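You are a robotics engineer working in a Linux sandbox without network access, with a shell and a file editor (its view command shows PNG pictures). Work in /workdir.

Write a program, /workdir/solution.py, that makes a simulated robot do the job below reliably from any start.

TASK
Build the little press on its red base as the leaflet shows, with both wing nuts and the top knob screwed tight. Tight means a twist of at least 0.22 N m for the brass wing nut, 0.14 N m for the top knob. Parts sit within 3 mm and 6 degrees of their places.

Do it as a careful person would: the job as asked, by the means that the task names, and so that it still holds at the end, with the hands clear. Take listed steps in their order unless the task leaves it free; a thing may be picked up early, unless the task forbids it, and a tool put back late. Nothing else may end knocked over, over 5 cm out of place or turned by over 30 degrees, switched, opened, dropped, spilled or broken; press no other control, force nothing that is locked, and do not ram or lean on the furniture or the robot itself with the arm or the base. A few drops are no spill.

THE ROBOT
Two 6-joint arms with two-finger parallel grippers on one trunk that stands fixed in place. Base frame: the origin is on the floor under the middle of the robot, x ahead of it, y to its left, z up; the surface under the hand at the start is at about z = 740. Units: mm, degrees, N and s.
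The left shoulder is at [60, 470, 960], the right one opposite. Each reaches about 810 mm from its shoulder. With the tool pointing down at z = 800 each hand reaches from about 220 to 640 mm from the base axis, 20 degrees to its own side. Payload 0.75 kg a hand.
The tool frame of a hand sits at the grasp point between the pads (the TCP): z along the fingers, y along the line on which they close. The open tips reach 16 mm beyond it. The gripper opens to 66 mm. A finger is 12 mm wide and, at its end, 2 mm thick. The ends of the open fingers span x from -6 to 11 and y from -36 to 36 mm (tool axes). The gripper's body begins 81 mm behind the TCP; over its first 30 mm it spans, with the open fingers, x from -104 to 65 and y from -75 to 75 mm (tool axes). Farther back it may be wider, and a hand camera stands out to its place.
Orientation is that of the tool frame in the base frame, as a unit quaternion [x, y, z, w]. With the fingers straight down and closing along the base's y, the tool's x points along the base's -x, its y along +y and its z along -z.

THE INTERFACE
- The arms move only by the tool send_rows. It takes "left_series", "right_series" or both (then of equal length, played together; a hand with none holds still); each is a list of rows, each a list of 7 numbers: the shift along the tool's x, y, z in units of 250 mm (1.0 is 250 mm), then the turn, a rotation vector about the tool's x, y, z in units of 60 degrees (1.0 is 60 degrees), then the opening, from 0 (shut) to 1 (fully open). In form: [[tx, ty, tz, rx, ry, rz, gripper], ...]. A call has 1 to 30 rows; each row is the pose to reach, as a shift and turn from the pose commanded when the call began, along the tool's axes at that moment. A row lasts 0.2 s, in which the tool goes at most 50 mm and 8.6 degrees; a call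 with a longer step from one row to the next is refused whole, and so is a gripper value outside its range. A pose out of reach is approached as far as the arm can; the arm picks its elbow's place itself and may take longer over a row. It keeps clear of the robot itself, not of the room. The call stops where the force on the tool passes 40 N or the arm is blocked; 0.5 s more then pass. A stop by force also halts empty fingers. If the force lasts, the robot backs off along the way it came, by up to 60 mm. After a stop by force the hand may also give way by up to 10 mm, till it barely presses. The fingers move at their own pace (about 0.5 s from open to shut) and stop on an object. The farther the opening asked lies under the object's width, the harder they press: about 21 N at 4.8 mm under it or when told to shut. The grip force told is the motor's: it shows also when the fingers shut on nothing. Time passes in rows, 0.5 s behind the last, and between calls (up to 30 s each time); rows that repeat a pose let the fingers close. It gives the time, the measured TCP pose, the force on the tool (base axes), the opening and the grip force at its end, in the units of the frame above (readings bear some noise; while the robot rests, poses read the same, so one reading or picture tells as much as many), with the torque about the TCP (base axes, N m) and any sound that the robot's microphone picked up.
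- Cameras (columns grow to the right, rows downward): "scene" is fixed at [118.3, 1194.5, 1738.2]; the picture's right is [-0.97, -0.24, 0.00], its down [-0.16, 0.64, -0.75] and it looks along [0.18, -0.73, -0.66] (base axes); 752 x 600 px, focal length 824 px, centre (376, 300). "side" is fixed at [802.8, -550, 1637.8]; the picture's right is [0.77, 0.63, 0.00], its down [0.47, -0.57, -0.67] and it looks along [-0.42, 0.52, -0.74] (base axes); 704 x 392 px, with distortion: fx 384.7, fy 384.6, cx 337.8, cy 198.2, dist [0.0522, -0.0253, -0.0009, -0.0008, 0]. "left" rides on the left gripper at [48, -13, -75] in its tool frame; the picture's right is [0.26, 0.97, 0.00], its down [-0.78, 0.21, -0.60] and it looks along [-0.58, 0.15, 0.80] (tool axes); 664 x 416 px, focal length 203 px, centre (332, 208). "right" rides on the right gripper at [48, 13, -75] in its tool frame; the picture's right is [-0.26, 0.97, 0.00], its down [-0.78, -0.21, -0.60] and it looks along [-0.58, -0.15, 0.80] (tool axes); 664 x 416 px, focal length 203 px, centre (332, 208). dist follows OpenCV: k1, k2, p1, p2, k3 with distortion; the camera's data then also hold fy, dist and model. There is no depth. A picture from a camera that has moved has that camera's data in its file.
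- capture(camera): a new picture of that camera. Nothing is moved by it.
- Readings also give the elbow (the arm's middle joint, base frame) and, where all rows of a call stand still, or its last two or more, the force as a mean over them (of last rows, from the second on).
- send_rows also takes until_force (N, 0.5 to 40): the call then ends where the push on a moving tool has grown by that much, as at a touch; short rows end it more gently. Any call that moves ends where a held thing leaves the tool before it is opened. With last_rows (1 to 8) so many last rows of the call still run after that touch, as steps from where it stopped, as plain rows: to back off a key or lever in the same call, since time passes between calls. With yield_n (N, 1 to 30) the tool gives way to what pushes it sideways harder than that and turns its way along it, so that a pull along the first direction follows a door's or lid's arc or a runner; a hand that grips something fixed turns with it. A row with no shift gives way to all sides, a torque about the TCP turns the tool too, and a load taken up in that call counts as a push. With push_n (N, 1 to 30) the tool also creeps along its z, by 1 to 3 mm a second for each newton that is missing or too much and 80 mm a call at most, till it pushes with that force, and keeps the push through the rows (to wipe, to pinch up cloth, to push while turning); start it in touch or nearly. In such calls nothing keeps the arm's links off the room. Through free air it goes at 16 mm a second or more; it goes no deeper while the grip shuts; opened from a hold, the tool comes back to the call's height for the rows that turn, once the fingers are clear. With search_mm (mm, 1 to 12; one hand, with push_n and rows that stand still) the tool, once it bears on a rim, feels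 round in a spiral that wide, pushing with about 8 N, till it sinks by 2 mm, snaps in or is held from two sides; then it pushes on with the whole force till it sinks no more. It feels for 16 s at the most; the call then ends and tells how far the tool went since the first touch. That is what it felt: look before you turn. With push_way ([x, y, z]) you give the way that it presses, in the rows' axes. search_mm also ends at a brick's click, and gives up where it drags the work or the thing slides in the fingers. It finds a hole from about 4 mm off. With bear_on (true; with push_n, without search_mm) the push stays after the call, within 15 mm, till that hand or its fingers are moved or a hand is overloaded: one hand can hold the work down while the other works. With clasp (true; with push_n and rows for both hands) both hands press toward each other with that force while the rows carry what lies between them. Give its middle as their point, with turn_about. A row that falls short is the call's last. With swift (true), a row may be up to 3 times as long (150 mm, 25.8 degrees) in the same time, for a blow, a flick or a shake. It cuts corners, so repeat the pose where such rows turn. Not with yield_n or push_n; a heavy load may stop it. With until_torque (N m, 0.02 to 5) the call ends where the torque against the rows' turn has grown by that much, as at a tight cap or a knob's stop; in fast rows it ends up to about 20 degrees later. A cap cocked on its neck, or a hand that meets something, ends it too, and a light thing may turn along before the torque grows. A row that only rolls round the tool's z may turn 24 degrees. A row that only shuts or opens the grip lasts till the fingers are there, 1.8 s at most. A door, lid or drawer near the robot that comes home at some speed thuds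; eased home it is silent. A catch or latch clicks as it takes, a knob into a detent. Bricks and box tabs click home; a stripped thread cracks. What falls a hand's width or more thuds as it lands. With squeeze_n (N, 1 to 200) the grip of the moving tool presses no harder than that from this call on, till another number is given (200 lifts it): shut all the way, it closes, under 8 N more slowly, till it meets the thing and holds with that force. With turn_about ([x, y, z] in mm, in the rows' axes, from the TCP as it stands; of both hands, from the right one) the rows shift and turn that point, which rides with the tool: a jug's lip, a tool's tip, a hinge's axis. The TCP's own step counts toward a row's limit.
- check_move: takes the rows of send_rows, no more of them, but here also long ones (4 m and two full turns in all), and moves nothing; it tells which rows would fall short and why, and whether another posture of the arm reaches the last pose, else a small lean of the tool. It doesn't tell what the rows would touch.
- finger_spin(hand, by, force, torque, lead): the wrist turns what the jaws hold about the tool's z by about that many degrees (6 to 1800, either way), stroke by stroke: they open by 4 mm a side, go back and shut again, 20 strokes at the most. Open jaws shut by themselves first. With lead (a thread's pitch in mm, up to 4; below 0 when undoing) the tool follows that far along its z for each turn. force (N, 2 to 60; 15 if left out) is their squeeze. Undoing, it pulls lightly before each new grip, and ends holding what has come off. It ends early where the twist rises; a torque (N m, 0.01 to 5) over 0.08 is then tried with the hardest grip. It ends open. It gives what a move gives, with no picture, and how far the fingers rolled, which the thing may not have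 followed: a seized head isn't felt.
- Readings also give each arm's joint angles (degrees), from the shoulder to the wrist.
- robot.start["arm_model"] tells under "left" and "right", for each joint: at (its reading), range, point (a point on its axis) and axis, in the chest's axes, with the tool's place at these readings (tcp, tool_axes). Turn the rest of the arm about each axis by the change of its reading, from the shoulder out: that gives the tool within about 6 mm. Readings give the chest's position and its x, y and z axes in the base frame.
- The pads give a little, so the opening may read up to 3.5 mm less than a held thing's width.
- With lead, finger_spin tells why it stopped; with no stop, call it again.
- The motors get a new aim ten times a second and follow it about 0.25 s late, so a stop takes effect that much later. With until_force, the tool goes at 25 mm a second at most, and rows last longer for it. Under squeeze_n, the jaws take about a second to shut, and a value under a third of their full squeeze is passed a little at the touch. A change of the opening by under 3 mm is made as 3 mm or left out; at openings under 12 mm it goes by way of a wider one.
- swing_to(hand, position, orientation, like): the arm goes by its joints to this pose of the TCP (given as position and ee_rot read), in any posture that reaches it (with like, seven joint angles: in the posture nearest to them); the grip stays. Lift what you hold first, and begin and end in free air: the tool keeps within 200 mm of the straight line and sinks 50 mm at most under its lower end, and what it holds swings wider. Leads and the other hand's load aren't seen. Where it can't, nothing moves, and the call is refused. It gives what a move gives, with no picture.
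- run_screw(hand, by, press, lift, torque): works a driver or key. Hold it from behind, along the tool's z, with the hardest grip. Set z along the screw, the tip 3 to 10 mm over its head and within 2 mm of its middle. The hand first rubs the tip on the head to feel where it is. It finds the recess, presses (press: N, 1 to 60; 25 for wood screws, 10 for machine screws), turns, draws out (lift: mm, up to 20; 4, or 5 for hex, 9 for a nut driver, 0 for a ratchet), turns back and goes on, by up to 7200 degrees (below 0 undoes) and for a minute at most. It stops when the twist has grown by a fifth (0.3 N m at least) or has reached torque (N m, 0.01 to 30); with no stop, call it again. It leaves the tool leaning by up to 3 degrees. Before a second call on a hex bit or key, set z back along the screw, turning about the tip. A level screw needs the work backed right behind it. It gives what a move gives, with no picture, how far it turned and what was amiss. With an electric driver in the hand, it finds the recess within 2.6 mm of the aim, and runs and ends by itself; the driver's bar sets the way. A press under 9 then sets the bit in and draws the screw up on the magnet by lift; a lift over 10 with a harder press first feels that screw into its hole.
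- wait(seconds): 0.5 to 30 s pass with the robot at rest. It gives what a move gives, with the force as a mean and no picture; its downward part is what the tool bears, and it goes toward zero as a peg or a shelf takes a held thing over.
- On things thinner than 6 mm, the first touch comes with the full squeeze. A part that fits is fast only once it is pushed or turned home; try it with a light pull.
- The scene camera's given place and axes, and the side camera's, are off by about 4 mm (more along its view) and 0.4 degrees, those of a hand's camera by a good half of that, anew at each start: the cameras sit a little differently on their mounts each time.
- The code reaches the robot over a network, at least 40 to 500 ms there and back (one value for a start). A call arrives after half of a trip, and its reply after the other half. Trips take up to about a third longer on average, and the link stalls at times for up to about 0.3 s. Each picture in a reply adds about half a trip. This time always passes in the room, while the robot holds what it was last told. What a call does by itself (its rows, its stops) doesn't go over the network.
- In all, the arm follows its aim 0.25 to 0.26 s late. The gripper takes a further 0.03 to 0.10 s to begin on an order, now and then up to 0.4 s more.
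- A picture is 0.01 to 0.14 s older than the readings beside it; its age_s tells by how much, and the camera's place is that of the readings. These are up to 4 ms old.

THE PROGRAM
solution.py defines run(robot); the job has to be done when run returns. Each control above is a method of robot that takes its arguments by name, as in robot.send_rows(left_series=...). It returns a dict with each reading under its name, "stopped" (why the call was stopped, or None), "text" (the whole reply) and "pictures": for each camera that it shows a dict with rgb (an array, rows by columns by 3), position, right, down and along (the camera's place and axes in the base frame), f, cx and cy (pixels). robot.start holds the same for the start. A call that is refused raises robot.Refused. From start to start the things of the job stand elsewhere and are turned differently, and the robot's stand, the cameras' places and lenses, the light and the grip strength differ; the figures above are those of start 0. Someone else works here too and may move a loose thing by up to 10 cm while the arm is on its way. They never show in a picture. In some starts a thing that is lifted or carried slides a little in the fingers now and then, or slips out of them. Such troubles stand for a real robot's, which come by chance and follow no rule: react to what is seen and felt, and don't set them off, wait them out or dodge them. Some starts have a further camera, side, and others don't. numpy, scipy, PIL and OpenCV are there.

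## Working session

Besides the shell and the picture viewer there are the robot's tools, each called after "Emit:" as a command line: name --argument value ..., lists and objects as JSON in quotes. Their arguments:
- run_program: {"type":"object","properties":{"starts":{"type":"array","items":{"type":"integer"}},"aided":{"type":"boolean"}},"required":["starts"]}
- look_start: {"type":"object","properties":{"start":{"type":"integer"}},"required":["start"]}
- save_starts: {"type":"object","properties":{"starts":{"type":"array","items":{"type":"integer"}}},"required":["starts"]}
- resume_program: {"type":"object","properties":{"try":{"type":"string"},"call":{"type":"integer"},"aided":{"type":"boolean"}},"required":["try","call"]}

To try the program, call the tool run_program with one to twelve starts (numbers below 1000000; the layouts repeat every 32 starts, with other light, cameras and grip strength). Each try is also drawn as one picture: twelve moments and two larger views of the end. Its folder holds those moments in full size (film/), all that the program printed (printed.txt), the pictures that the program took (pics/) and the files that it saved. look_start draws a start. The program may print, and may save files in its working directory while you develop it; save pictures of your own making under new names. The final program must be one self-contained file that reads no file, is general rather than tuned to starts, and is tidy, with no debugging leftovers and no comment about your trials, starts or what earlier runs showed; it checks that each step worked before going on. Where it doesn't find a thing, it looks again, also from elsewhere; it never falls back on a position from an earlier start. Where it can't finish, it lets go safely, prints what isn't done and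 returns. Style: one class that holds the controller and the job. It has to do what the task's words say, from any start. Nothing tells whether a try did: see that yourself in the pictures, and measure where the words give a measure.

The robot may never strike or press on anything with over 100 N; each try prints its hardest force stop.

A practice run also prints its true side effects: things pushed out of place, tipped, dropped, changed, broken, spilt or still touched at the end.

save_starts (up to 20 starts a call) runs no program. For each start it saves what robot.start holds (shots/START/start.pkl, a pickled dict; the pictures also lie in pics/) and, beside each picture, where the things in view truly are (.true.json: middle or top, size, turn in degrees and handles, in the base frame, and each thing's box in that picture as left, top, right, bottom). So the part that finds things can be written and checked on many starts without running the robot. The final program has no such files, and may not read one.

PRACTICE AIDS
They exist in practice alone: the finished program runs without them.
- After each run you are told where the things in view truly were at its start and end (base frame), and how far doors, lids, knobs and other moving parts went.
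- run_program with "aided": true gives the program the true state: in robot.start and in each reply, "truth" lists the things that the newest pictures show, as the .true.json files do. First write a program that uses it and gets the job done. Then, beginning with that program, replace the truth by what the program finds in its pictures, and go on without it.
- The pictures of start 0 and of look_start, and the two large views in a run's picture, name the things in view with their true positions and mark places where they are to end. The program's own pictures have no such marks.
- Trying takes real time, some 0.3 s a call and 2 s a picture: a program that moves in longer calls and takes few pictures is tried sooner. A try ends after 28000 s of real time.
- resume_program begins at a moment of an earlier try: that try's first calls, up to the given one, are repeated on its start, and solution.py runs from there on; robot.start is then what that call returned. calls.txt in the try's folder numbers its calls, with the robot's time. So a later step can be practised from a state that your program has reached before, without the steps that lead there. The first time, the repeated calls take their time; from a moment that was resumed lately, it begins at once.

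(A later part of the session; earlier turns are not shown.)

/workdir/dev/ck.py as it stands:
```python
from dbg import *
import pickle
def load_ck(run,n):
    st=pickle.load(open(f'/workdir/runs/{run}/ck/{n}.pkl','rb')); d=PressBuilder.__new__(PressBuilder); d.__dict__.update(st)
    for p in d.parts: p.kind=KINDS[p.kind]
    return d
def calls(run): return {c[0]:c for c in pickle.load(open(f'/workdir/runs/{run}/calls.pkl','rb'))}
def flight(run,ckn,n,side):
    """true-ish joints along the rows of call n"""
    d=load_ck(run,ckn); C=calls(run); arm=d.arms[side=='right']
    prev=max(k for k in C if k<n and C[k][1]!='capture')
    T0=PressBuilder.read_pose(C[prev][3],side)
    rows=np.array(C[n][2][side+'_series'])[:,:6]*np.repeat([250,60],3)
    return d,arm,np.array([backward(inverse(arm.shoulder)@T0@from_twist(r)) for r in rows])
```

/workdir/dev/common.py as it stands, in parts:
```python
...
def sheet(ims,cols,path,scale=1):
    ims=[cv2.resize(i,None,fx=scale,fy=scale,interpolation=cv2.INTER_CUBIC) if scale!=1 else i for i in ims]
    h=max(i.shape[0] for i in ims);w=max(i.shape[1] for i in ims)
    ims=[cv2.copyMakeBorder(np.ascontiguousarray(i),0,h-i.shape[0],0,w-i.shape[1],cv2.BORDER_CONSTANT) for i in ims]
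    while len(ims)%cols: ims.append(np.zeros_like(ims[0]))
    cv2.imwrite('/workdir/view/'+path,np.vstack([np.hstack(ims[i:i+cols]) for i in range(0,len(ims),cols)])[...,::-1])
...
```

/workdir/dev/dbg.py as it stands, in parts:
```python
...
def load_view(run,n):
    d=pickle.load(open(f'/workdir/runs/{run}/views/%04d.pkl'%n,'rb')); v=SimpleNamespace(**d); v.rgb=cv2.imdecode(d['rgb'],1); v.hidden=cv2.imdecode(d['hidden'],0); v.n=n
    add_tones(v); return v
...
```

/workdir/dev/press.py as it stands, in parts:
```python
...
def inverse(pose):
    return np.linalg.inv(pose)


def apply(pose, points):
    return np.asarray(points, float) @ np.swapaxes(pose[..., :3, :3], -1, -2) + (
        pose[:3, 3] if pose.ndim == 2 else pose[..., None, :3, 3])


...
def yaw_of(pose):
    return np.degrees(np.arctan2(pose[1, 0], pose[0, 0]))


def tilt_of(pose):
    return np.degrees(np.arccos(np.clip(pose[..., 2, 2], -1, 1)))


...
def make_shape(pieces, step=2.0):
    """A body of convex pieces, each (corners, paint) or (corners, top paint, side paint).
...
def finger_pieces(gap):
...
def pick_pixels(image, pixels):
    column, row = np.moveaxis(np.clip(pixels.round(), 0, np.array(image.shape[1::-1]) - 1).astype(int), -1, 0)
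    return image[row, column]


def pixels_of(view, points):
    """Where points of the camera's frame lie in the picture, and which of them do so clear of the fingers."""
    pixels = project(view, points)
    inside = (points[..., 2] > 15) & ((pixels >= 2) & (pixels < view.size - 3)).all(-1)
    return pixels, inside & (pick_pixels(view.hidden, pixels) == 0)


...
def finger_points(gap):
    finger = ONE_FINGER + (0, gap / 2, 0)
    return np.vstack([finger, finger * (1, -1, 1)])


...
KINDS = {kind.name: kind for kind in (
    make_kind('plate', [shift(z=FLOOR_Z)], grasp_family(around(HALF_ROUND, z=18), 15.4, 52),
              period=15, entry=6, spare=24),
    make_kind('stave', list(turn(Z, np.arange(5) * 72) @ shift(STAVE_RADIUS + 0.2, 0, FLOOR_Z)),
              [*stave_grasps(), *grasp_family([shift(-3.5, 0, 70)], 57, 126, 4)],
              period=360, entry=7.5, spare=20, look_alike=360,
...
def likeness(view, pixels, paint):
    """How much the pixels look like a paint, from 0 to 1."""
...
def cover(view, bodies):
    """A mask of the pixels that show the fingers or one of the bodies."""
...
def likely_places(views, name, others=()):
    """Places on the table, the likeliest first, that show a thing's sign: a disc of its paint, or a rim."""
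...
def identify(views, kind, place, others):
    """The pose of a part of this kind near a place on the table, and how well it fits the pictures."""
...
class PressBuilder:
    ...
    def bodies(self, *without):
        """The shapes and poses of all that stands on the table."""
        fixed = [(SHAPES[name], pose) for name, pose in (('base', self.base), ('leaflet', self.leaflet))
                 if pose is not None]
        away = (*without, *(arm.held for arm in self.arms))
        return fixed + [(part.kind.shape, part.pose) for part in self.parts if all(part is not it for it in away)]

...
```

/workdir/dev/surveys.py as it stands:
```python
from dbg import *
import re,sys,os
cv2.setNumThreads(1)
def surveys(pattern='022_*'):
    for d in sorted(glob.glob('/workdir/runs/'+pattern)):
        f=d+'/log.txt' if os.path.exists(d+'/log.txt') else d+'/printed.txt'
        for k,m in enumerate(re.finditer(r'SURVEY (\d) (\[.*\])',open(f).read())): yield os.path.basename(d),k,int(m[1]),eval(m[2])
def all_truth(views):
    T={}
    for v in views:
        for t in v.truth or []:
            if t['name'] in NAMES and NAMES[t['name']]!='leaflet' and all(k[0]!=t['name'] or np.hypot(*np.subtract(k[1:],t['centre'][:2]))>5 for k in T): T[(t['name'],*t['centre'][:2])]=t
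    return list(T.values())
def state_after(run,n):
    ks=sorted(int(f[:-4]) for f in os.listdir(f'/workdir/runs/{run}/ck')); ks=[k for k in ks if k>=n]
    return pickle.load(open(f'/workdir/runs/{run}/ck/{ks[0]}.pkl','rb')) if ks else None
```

```bash
cd /workdir/dev; cat > t57.py <<'E'
from surveys import *
from ck import *
run='024_start14'
for r_,k,r,ns in list(surveys(run))[:3]:
    V=[load_view(run,n) for n in ns]; d=load_ck(run,88)
    for O in (d.bodies()[:2],d.bodies()):
      out=[]
      for c,sc in islice(likely_places(V,'beam',O),6):
        pose,q=identify(V,KINDS['beam'],c,O); out.append('%s s%.2f q%.2f'%(c,sc,q))
      print(r,out)
    pose,q=identify(V,KINDS['beam'],(634,-59),O); print('  at truth',pose[:3,3],yaw_of(pose),q)
E
python t57.py; python show.py 024_start14 30-48 raw cols=4 size=450 >/dev/null 2>&1; cat show.py | head -30
```

```text
0 ['[479 237] s0.38 q0.00', '[482 276] s0.31 q0.00', '[470 213] s0.27 q0.00', '[464 258] s0.24 q0.11', '[374 369] s0.23 q0.00', '[497 255] s0.22 q0.00']
0 []
  at truth [630.51 -55.07 739.89] 22.292275479431954 0.6632166552908094
1 ['[476 237] s0.28 q0.00', '[482 285] s0.25 q0.00', '[476 210] s0.21 q0.11', '[491 258] s0.16 q0.11', '[401 474] s0.14 q0.00', '[434 483] s0.11 q0.00']
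1 []
  at truth [633.37 -59.32 739.68] 22.42695668199522 0.6543338544484425
2 ['[491 252] s0.27 q0.00', '[491 288] s0.26 q0.00', '[473 234] s0.22 q0.00', '[440 477] s0.21 q0.00', '[509 270] s0.16 q0.00', '[473 270] s0.15 q0.00']
2 []
  at truth [631.72 -57.03 738.77] 21.76825265392062 0.6857103721108051
from dbg import *
import sys
# show.py run n1 n2 ... [raw] [full] [cols=3] [size=600]
run=sys.argv[1]; opt=dict(a.split('=') if '=' in a else (a,1) for a in sys.argv[2:] if not a[0].isdigit()); N=view_numbers(run); ns=[]
for a in sys.argv[2:]:
    if a[0].isdigit(): lo,hi=(a.split('-')*2)[:2]; ns+=[n for n in N if int(lo)<=n<=int(hi)]
ims=[]
for n in ns:
    v=load_view(run,n); items=[(SHAPES[f[0]],f[2]) for f in v.fits if f[0] in SHAPES]
    if 'guess' in opt: items=[(SHAPES[f[0]],f[1]) for f in v.fits if f[0] in SHAPES]
    others=[(SHAPES[k],T) for k,T in v.bodies if not any(k==f[0] and np.linalg.norm(T[:3,3]-f[2][:3,3])<15 for f in v.fits)]
    if 'all' in opt: items+=others; others=[]
    crop=(0,0,*v.size) if 'full' in opt else (tuple(map(int,opt['crop'].split(','))) if 'crop' in opt else None)
    if 'raw' in opt and crop is None and items:
        u=np.vstack([expected_edges(v,sh,inverse(v.pose)@T,[]).pixels for sh,T in items]); crop=np.r_[np.maximum(u.min(0)-12,0),np.minimum(u.max(0)+12,v.size)].astype(int) if len(u) else None
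    ims.append(overlay(v,[] if 'raw' in opt else items,others,int(opt.get('size',600)),crop,text='%d '%n+' '.join('%s %.2f'%(f[0],f[3]) for f in v.fits)))
sheet(ims,int(opt.get('cols',3)),opt.get('out','a')+'.png')
```

```bash
cd /workdir/dev; cat > t58.py <<'E'
from surveys import *
from ck import *
run='024_start14'
ns=list(surveys(run))[0][3]; V=[load_view(run,n) for n in ns]; d=load_ck(run,88); O=d.bodies()
paint,height,radius=SIGNS['beam']; total,count=0,.7; ims=[]
for view in V:
    pixels,seen=pixels_of(view,apply(inverse(view.pose),np.insert(GRID,2,TABLE_Z+height,-1)))
    rgb=pick_pixels(view.rgb,pixels)*seen[...,None]
    seen&=pick_pixels(cover(view,O),pixels)==0
    sign=likeness(view,pixels,paint); total,count=total+sign*seen,count+seen
    sl=np.s_[80:210,180:310]
    if seen[144,241] or rgb[144,241].any(): ims+=[np.hstack([rgb[sl].astype(np.uint8),np.dstack([sign*seen*255,sign*seen*255,(~seen)*120])[sl].astype(np.uint8)])]
ims.append(np.hstack([np.dstack([total/count*255]*3)[sl].astype(np.uint8),np.dstack([count*25]*3)[sl].astype(np.uint8)]))
sheet([cv2.resize(i,None,fx=2,fy=2) for i in ims],3,'a.png')
E
python t58.py
```

```text
(no output)
```

View /workdir/view/a.png

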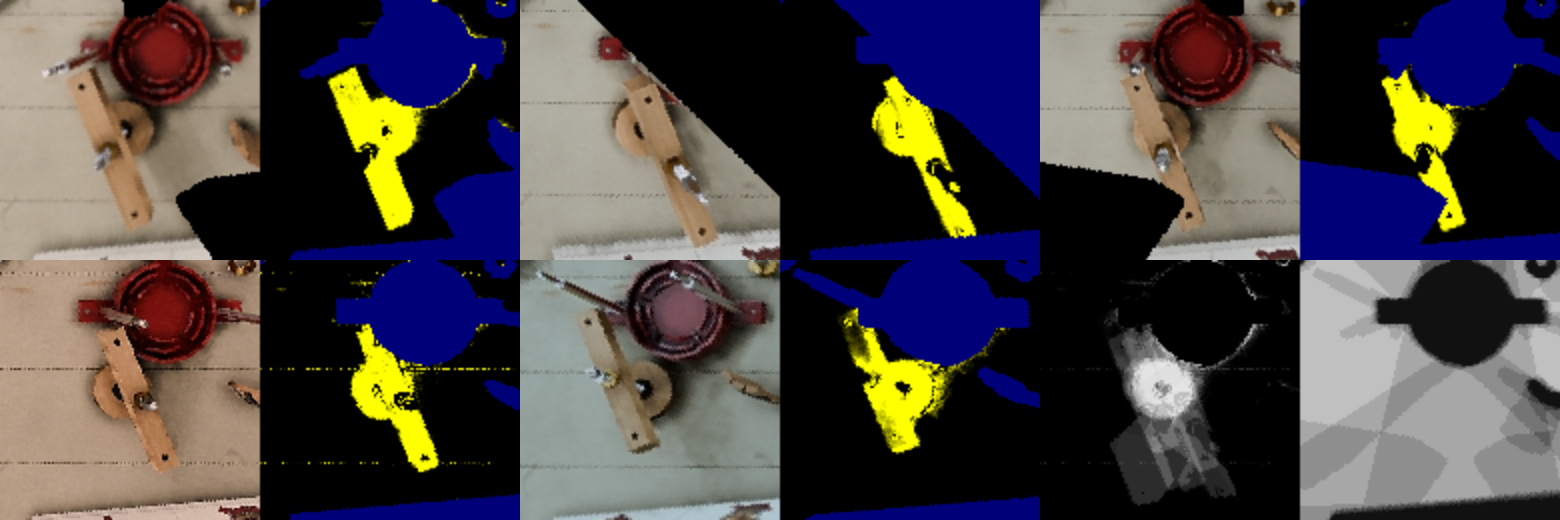

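```bash
cd /workdir/dev; cat > t59.py <<'E'
from dbg import *
def dist(shape,points): return np.maximum.reduceat(points@shape.planes[:,:3].T+shape.planes[:,3],shape.first,-1).min(-1)
F=make_shape(finger_pieces(0)[:2],2).points
def fp(gap): f=F+(0,gap/2,0); return np.vstack([f,f*(1,-1,1)])
for name,k in KINDS.items():
    print(name,len(k.grasps)); seen={}
    for g,w in zip(k.grasps,k.widths):
        ds=[dist(k.shape,apply(g,fp(gap))).min() for gap in (w+2,min(w+k.spare/2,66),min(w+k.spare,66))]
        dc=[dist(k.shape,apply(g,finger_points(gap))).min() for gap in (w+2,min(w+k.spare/2,66),min(w+k.spare,66))]
        if min(ds)<0.3: seen.setdefault((w,round(180-tilt_of(g))),[]).append((np.round(min(ds),1),np.round(min(dc),1)))
    for key,v in sorted(seen.items()): print('  ',key,len(v),sorted(set((float(a),float(b)) for a,b in v)))
E
python t59.py
```

```text
plate 132
stave 144
   (np.int64(8), 20) 4 [(0.0, 0.3)]
   (np.int64(8), 30) 4 [(-1.0, -0.8)]
   (np.int64(8), 40) 8 [(-2.3, -2.3), (-0.8, -0.3)]
   (np.int64(8), 50) 8 [(-3.9, -3.9), (-2.5, -2.4), (-2.2, -1.9)]
   (np.int64(8), 60) 8 [(-4.1, -2.4), (-4.0, -4.0), (-2.5, -2.4), (-2.1, -2.3)]
   (np.int64(8), 70) 8 [(-4.1, -4.0), (-3.8, -3.8), (-2.3, -2.3), (-2.1, -2.3)]
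hoop 324
   (np.float64(3.2), 31) 36 [(0.0, 0.4), (0.0, 0.5), (0.1, 0.4), (0.1, 0.5)]
   (np.float64(3.2), 42) 36 [(-1.2, -0.5), (-1.1, -0.5), (-0.6, -0.5)]
beam 166
   (np.int64(15), 52) 12 [(0.2, 0.4), (0.3, 1.3)]
   (np.int64(15), 63) 18 [(0.1, 0.2), (0.3, 1.1)]
nut 268
   (np.float64(11.3), 90) 6 [(-0.6, 0.2), (0.1, 1.1), (0.2, 1.1)]
   (np.float64(34.0), 47) 2 [(-0.2, 0.2)]
   (np.float64(34.0), 50) 4 [(-0.4, 0.2), (0.2, 0.7)]
   (np.float64(34.0), 53) 4 [(-0.4, 0.2), (-0.2, 0.3)]
   (np.float64(34.0), 56) 4 [(-0.6, 0.1), (-0.4, 1.2)]
   (np.float64(34.0), 60) 4 [(-0.6, -0.7), (-0.4, 1.1)]
   (np.float64(34.0), 63) 4 [(-0.6, -0.6), (0.1, 1.0)]
   (np.float64(34.0), 67) 4 [(-0.5, -0.7), (0.2, 0.9)]
   (np.float64(34.0), 71) 2 [(-0.5, 0.1)]
   (np.float64(34.0), 74) 2 [(0.0, 0.4)]
   (np.float64(34.0), 78) 2 [(0.1, 0.4)]
   (np.float64(34.0), 82) 2 [(0.1, 0.4)]
   (np.float64(34.0), 109) 2 [(0.3, 0.5)]
   (np.float64(34.0), 113) 2 [(0.2, 0.1)]
   (np.float64(34.0), 117) 4 [(0.2, 0.1), (0.3, 0.0)]
   (np.float64(34.0), 120) 4 [(0.2, 0.0), (0.3, -0.0)]
   (np.float64(34.0), 124) 4 [(0.2, -0.0)]
   (np.float64(34.0), 127) 4 [(0.2, 0.0)]
   (np.float64(34.0), 130) 4 [(0.2, 0.0)]
   (np.float64(34.0), 133) 4 [(0.2, 0.1)]
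wheel 264
   (np.int64(8), 0) 8 [(-0.1, 0.1)]
   (np.int64(8), 10) 24 [(-0.8, -0.9), (-0.2, -0.3), (0.2, 0.4)]
   (np.int64(8), 20) 40 [(-1.7, -1.3), (-0.9, -0.7), (0.0, 0.2), (0.1, 0.2), (0.3, 0.2)]
   (np.int64(8), 30) 48 [(-2.4, -1.5), (-1.6, -0.5), (-0.6, -0.7), (-0.2, -0.1), (0.2, 0.1), (0.2, 0.2)]
   (np.int64(8), 40) 48 [(-3.1, -3.3), (-2.9, -2.0), (-1.5, -0.9), (-1.3, -0.9), (-0.1, -0.2), (0.1, -0.0)]
   (np.int64(8), 50) 48 [(-3.3, -2.5), (-3.2, -2.5), (-3.1, -2.5), (-2.7, -2.6), (-1.2, -0.4)]
knob 184
```

```bash
cd /workdir; ls; ls dev dev/src; wc -l dev/src/*.py
```

```text
dev
pics
runs
shots
solution.py
start0
view
dev:
__pycache__
a.txt
b.txt
bases.pkl
bench.py
build.sh
ck.py
cl.py
common.py
dbg.py
devrun.py
devrun_old.py
e1.py
e2.py
e3.py
ed.py
err0.pkl
errfit.py
fin.py
fing.py
geo.py
holds.py
jl.py
joint.py
kin.py
leaflets.pkl
lg.sh
lib0.py
lips.py
mock.py
press.py
press_023.py
press_024.py
press_old.py
ribs.py
shapefit.py
show.py
src
src_old
surveys.py
t1.py
t10.py
t11.py
t12.py
t13.py
t14.py
t15.py
t16.py
t17.py
t18.py
t19.py
t2.py
t20.py
t21.py
t22.py
t23.py
t24.py
t25.py
t26.py
t27.py
t28.py
t3.py
t30.py
t31.py
t32.py
t33.py
t34.py
t35.py
t36.py
t4.py
t40.py
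t41.py
t42.py
t43.py
t44.py
t45.py
t46.py
t5.py
t50.py
t51.py
t52.py
t53.py
t54.py
t55.py
t56.py
t57.py
t58.py
t59.py
t6.py
t7.py
t8.py
t9.py
tr.py
vis.py

dev/src:
10_head.py
20_shapes.py
30_vision.py
40_room.py
50_plan.py
55_find.py
60_control.py
65_hands.py
70_job.py
  173 dev/src/10_head.py
  144 dev/src/20_shapes.py
  223 dev/src/30_vision.py
  132 dev/src/40_room.py
  202 dev/src/50_plan.py
  141 dev/src/55_find.py
  151 dev/src/60_control.py
  413 dev/src/65_hands.py
  274 dev/src/70_job.py
 1853 total
```

```bash
cd /workdir/dev; cat src/10_head.py src/20_shapes.py
```

```text
"""Builds the little press on its red base.

Each arm is calibrated against the base with its hand camera. Every part is found
by its colours, measured by fitting a model of it to the edges in a picture, carried
(by way of the table where one grip cannot do it) and guided home by sight.
Lengths are in mm and angles in degrees; a pose is a 4 x 4 matrix.
"""
from contextlib import suppress
from functools import cache
from itertools import islice, pairwise
from types import SimpleNamespace

import cv2
import numpy as np
from scipy.optimize import least_squares
from scipy.spatial import ConvexHull, cKDTree
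from scipy.spatial.transform import Rotation

X, Y, Z = range(3)
TABLE_Z = 740.0


# ------------------------------------------------------------------ poses

def shift(x=0.0, y=0.0, z=0.0):
    offset = np.stack(np.broadcast_arrays(x, y, z), -1)
    pose = np.tile(np.eye(4), offset.shape[:-1] + (1, 1))
    pose[..., :3, 3] = offset
    return pose


def turn(axis, degrees):
    angle = np.radians(degrees)
    i, j = (axis + 1) % 3, (axis + 2) % 3
    pose = np.tile(np.eye(4), np.shape(angle) + (1, 1))
    pose[..., i, i] = pose[..., j, j] = np.cos(angle)
    pose[..., j, i] = np.sin(angle)
    pose[..., i, j] = -np.sin(angle)
    return pose


def inverse(pose):
    return np.linalg.inv(pose)


def apply(pose, points):
    return np.asarray(points, float) @ np.swapaxes(pose[..., :3, :3], -1, -2) + (
        pose[:3, 3] if pose.ndim == 2 else pose[..., None, :3, 3])


def from_twist(twist):
    """The pose for a shift and a rotation vector."""
    pose = shift(*twist[:3])
    pose[:3, :3] = Rotation.from_rotvec(twist[3:], degrees=True).as_matrix()
    return pose


def to_twist(pose):
    spin = Rotation.from_matrix(pose[..., :3, :3]).as_rotvec(degrees=True)
    return np.concatenate([pose[..., :3, 3], spin], -1)


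def from_axes(position, axes):
    pose = shift(*position)
    pose[:3, :3] = Rotation.from_matrix(np.transpose(axes)).as_matrix()
    return pose


def carry_over(pose):
    """The matrix that takes twists from the frame at pose into the frame it is given in."""
    axes = pose[:3, :3]
    lever = np.radians(np.cross(pose[:3, 3], axes.T).T)
    return np.block([[axes, lever], [np.zeros((3, 3)), axes]])


def spread(*sigmas):
    return np.diag(np.square(np.array(sigmas, float)))


def yaw_of(pose):
    return np.degrees(np.arctan2(pose[1, 0], pose[0, 0]))


def tilt_of(pose):
    return np.degrees(np.arccos(np.clip(pose[..., 2, 2], -1, 1)))


def wrap(degrees, period=360):
    return (degrees + period / 2) % period - period / 2


def ramp(value, low, high):
    return np.clip((value - low) / (high - low), 0, 1)


# ------------------------------------------------------------------ the arms

DOWN = turn(Y, 180)
UPPER_ARM = shift(60, 0, 300)
FOREARM = shift(z=300)
HAND = shift(z=200)
FULL_GAP = 66.0
FINGERTIP = np.array([3.6, 0.0, 16.0])
CAMERA = np.array([48.0, 0.0, -75.0])
JOINT_LOW = np.array([-120, -95, 31, -120, 14, -170])
JOINT_HIGH = np.array([120, 64.5, 165, 120, 121, 170])


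def link_poses(joints):
    """Upper arm, forearm and tool, seen from the shoulder."""
    waist, shoulder, elbow, twist, pitch, roll = np.moveaxis(joints, -1, 0)
    upper = turn(Z, waist) @ turn(Y, shoulder)
    fore = upper @ UPPER_ARM @ turn(Y, elbow)
    return upper, fore, fore @ FOREARM @ turn(Z, twist) @ turn(Y, pitch) @ turn(Z, roll) @ HAND


def forward(joints):
    return link_poses(joints)[2]


def backward(tool):
    """The joint angles for tool poses seen from the shoulder; NaN where out of reach."""
    x, y, z = np.moveaxis((tool @ inverse(HAND))[..., :3, 3], -1, 0)
    upper, fore = np.linalg.norm(UPPER_ARM[:3, 3]), FOREARM[2, 3]
    span = np.sqrt(x * x + y * y + z * z)
    line = np.degrees(np.arctan2(np.hypot(x, y), z))
    with np.errstate(invalid='ignore'):
        above = np.degrees(np.arccos((upper ** 2 + span ** 2 - fore ** 2) / (2 * upper * span)))
        below = np.degrees(np.arccos((fore ** 2 + span ** 2 - upper ** 2) / (2 * fore * span)))
    waist = np.degrees(np.arctan2(y, x))
    shoulder = line - above - np.degrees(np.arctan2(UPPER_ARM[0, 3], UPPER_ARM[2, 3]))
    wrist = turn(Y, -line - below) @ turn(Z, -waist) @ tool
    twist = np.degrees(np.arctan2(wrist[..., 1, 2], wrist[..., 0, 2]))
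    roll = np.degrees(np.arctan2(wrist[..., 2, 1], -wrist[..., 2, 0]))
    return np.stack([waist, shoulder, line + below - shoulder, twist, tilt_of(wrist), roll], -1)


def room_in_joints(joints):
    """Degrees left to the nearest joint limit; below zero where the posture is not to be had."""
    room = np.minimum(joints - JOINT_LOW, JOINT_HIGH - joints).min(-1)
    return np.nan_to_num(room, nan=-99.0)


def joint_play(joints):
    """By how much each motor's aim leads its joint: the middle and half the width of that band."""
    upper, fore, tool = link_poses(joints)
    elbow, wrist = fore[:3, 3], (fore @ FOREARM)[:3, 3]
    weights = [(0.7 * elbow, 7.8), ((elbow + wrist) / 2, 9.8), (0.6 * wrist + 0.4 * tool[:3, 3], 9.8)]
    pitch_axis = (fore @ turn(Z, joints[3]))[:3, Y]
    hinges = [(0, np.zeros(3), upper[:3, Y]), (1, elbow, upper[:3, Y]),
              (2, wrist, fore[:3, Z]), (2, wrist, pitch_axis)]
    load = np.zeros(6)
    load[1:5] = [sum(np.cross(at - pivot, (0, 0, -weight)) @ axis for at, weight in weights[first:]) / 1000
                 for first, pivot, axis in hinges]
    middle = -np.array([0, 0.12, 0.11, 0.9, 0.3, 0]) * load
    half = np.array([0.13, 0.15, 0.1, 0.13, 0.25, 0.12]) + np.array([0, 0.07, 0.1, 0.3, 0.1, 0]) * np.abs(load)
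    return middle, half


def paced(start, aim, stride, slow):
    """The motors' aims for the rows from start to aim: slower at both ends, and where the arm is stretched."""
    fine = np.linspace(start, aim, 61)
    poses = forward(fine)
    steps = np.linalg.norm(to_twist(inverse(poses[:-1]) @ poses[1:]).reshape(-1, 2, 3), axis=2)
    needs = (steps / (stride, 22 if np.allclose(aim[:5], start[:5]) else 8)).max(1)
    bends = np.abs(np.diff(fine[:, 2])) / np.interp(fine[1:, 2], (30, 60, 90), (1.5, 4, 12))
    clock = np.r_[0, np.cumsum(slow * np.maximum(needs, bends) + 1e-6)]
    ticks = np.linspace(0, clock[-1], int(clock[-1]) + 2)[1:]
    if len(ticks) > 2:
        ticks = np.sort(np.r_[ticks, ticks[0] / 3, ticks[-1] - ticks[0] / 3])
    return [start + (aim - start) * share for share in np.interp(ticks, clock, np.linspace(0, 1, 61))]


# ------------------------------------------------------------------ models of the things

GROUND, RED, SHADE, WOOD, BRASS, BLACK, STEEL, FINGER, HOLE, PAPER = range(10)
PAINTS = np.array([[1, 1, 1], [.85, .28, .33], [.36, .07, .09], [1.05, .74, .55],
                   [.9, .66, .18], [.25, .27, .32], [1, 1, 1.15], [.3, .3, .36], [.3, .3, .35], [1.3, 1.3, 1.45]])
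OPPONENT = np.array([[.4, .45, .15], [1.3, -1.3, 0], [.7, .7, -1.4]], np.float32)


def box(x0, x1, y0, y1, z0, z1):
    return np.array([[x, y, z] for x in (x0, x1) for y in (y0, y1) for z in (z0, z1)], float)


def lathe(profile, sides=24, x=0.0, y=0.0):
    angles = np.arange(sides) * 2 * np.pi / sides
    return np.array([[x + r * np.cos(a), y + r * np.sin(a), z] for r, z in profile for a in angles])


def rod(radius, z0, z1, sides=20, x=0.0, y=0.0):
    return lathe([(radius, z0), (radius, z1)], sides, x, y)


def ring(profile, first, last, count):
    cuts = apply(turn(Z, np.linspace(first, last, count + 1)), [(r, 0, z) for r, z in profile])
    return [np.vstack(pair) for pair in pairwise(cuts)]


def arc(r0, r1, z0, z1, first, last, count):
    return ring([(r0, z0), (r0, z1), (r1, z0), (r1, z1)], first, last, count)


def make_shape(pieces, step=2.0):
    """A body of convex pieces, each (corners, paint) or (corners, top paint, side paint).

    Holds the planes of the faces, for casting rays, and points along the edges, for fitting.
    """
    planes, first, paint, samples = [], [], [], []
    for number, (corners, *paints) in enumerate(pieces):
        hull = ConvexHull(corners)
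        alike = (np.abs(hull.equations[:, None] - hull.equations) * [1, 1, 1, .02]).max(2) < 2e-3
        faces, face_of = np.unique(alike.argmax(1), return_inverse=True)
        face_of = face_of + len(planes)
        first.append(len(planes))
        planes += list(hull.equations[faces])
        paint += [paints[0] if plane[2] > .5 else paints[-1] for plane in hull.equations[faces]]
        for a, neighbours in enumerate(hull.neighbors):
            for opposite, b in enumerate(neighbours):
                if a < b and face_of[a] != face_of[b]:
                    start, end = corners[np.delete(hull.simplices[a], opposite)]
                    length = np.linalg.norm(end - start)
                    count = max(1, round(length / step))
                    samples += [[*(start + (end - start) * (k + .5) / count), *(end - start) / length,
                                 face_of[a], face_of[b], number] for k in range(count)]
    samples, planes = np.array(samples), np.array(planes, np.float32)
    faces = samples[:, 6:8].astype(int)
    return SimpleNamespace(
        pieces=[piece[0] for piece in pieces], corners=np.vstack([piece[0] for piece in pieces]),
        planes=planes, first=np.array(first), paint=np.array(paint),
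        owner=np.repeat(np.arange(len(first)), np.diff(first + [len(planes)])),
        points=samples[:, :3], along=samples[:, 3:6], faces=faces, piece=samples[:, 8].astype(int),
        sharp=(planes[faces[:, 0], :3] * planes[faces[:, 1], :3]).sum(1) < .88)


FLOOR_Z = 14.0
POST_Y = 88.0
STAVE_RADIUS = 50.0


def base_pieces():
    red = arc(69.5, 74.9, FLOOR_Z, 26.2, -172.5, 172.5, 16)
    for slot in range(0, 360, 72):
        red += arc(40.7, 44.7, FLOOR_Z, 19.3, slot - 26.2, slot + 26.2, 6)
        red += arc(55.4, 60.5, FLOOR_Z, 21.5, slot - 26.2, slot + 26.2, 6)
    steel = []
    for side in (-1, 1):
        red += [box(-15.7, 15.7, side * 65, side * 120.2, 0, 10),
                box(-97.5, -68.5, side * 9.2, side * 12.5, FLOOR_Z, 22.2)]
        steel += [rod(7, 10, 123.7, 16, y=side * POST_Y),
                  lathe([(3.3, 123.7), (3.3, 153), (1.8, 155)], 16, y=side * POST_Y)]
    return ([(piece, RED, SHADE) for piece in red] + [(piece, STEEL) for piece in steel]
            + [(rod(72.4, 0, FLOOR_Z, 32), SHADE), (box(-97.5, -68.5, -12.5, 12.5, 10, FLOOR_Z), SHADE)])


def plate_pieces():
    radii = [ring + side for ring in (31, 26, 21, 16, 11) for side in (0.8, -0.8)]
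    holes = [(rod(radius, 2, 3.02 + 0.02 * k, 24), STEEL if k % 2 else HOLE) for k, radius in enumerate(radii)]
    return holes + [(rod(40, 0, 3, 40), STEEL), (rod(4, 3, 13, 16), STEEL), (rod(7.7, 13, 27), STEEL)]


def stave_pieces():
    slats = [(apply(turn(Z, angle), box(45.8, 54, -8.6, 8.6, 0, 80)), WOOD) for angle in (-22.6, 0, 22.6)]
    bands = arc(53.7, 56, 15.5, 24.6, -31.3, 31.3, 6) + arc(53.7, 58.2, 47, 57.8, -31.4, 31.4, 6)
    return [(corners - (STAVE_RADIUS, 0, 0), paint) for corners, paint in slats + [(band, BLACK) for band in bands]]


def beam_pieces():
    holes = [(rod(4, 70.5, 71.55, 16, x=x), BLACK) for x in (-POST_Y, POST_Y)]
    return holes + [(rod(43.3, 0, 11.5, 32), WOOD), (box(-105, 105, -16, 16, 50.3, 71.5), WOOD),
                    (rod(14.8, 11.5, 17.6), BLACK), (rod(6.5, 17.6, 92.5, 16), STEEL),
                    (apply(turn(Z, 30), rod(13, 71.5, 75, 6)), BRASS), (rod(9.3, 92.5, 96), STEEL),
                    (box(-4.9, 4.9, -4.9, 4.9, 96, 106), STEEL), (lathe([(3, 106), (3, 113), (1.8, 115)], 12), STEEL)]


def wheel_pieces():
    pieces = ring([(37, 0), (37, 11.8), (42.9, 11.8), (45, 9.8), (45, 2), (42.9, 0)], 0, 360, 24)
    for quarter in turn(Z, np.arange(4) * 90):
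        pieces += [apply(quarter, box(5.5, 11.7, -11.7, 11.7, 0, 11.8)),
                   apply(quarter @ shift(z=6) @ turn(Y, 90), rod(3.5, 11.7, 38, 12))]
    return [(piece, RED) for piece in pieces]


def nut_pieces():
    wing = [(6.3, 1.75), (17.1, 6.5), (20.5, 12.1), (20.5, 18.6), (17, 22.4), (13.1, 22.1), (9, 15)]
    return [(rod(8.8, 0, 11), BRASS)] + [
        (np.array([[side * x, y, z] for x, z in wing for y in (-1.8, 1.8)]), BRASS) for side in (-1, 1)]


def leaflet_pieces():
    slant = turn(Z, -90) @ turn(X, 60)
    return [(apply(slant, box(-210, 210, low, high, -1, 0)), PAPER) for low, high in pairwise(np.linspace(0, 297, 13))]


def finger_pieces(gap):
    root = [(18.7, y, -34.9) for y in (7.1, 24.6)]
    wedge = ([(x, y, 16.2) for x in (-1.25, 8.5) for y in (0, 1.6)] + root
             + [(-26.1, y, -52.6) for y in (7, 23)] + [(x, y, -57.5) for x in (-22.7, 20.5) for y in (7.2, 24)])
    knuckle = root + [(17.8 + 9.9 * np.cos(a), y, -49.3 + 9.9 * np.sin(a))
                      for a in np.radians(np.arange(-90, 60, 20)) for y in (7.1, 26)]
    pieces = np.array(wedge), np.array(knuckle), box(-18.5, 20.5, 7.7, 23.7, -80, -57)
    return [((piece + (0, gap / 2, 0)) * (1, side, 1), FINGER) for side in (1, -1) for piece in pieces]


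SHAPES = {
    'base': make_shape(base_pieces(), 2.5),
    'leaflet': make_shape(leaflet_pieces(), 10),
    'plate': make_shape(plate_pieces(), 1.5),
    'stave': make_shape(stave_pieces()),
    'hoop': make_shape([(piece, STEEL) for piece in arc(56.5, 59.7, 0, 16, 0, 360, 40)], 3),
    'beam': make_shape(beam_pieces()),
    'nut': make_shape(nut_pieces(), 1.0),
    'wheel': make_shape(wheel_pieces()),
    'knob': make_shape([(rod(13.4, 10.8, 22.2, 24), BLACK), (rod(7, 0, 10.8, 16), BRASS)], 1.0),
}
```

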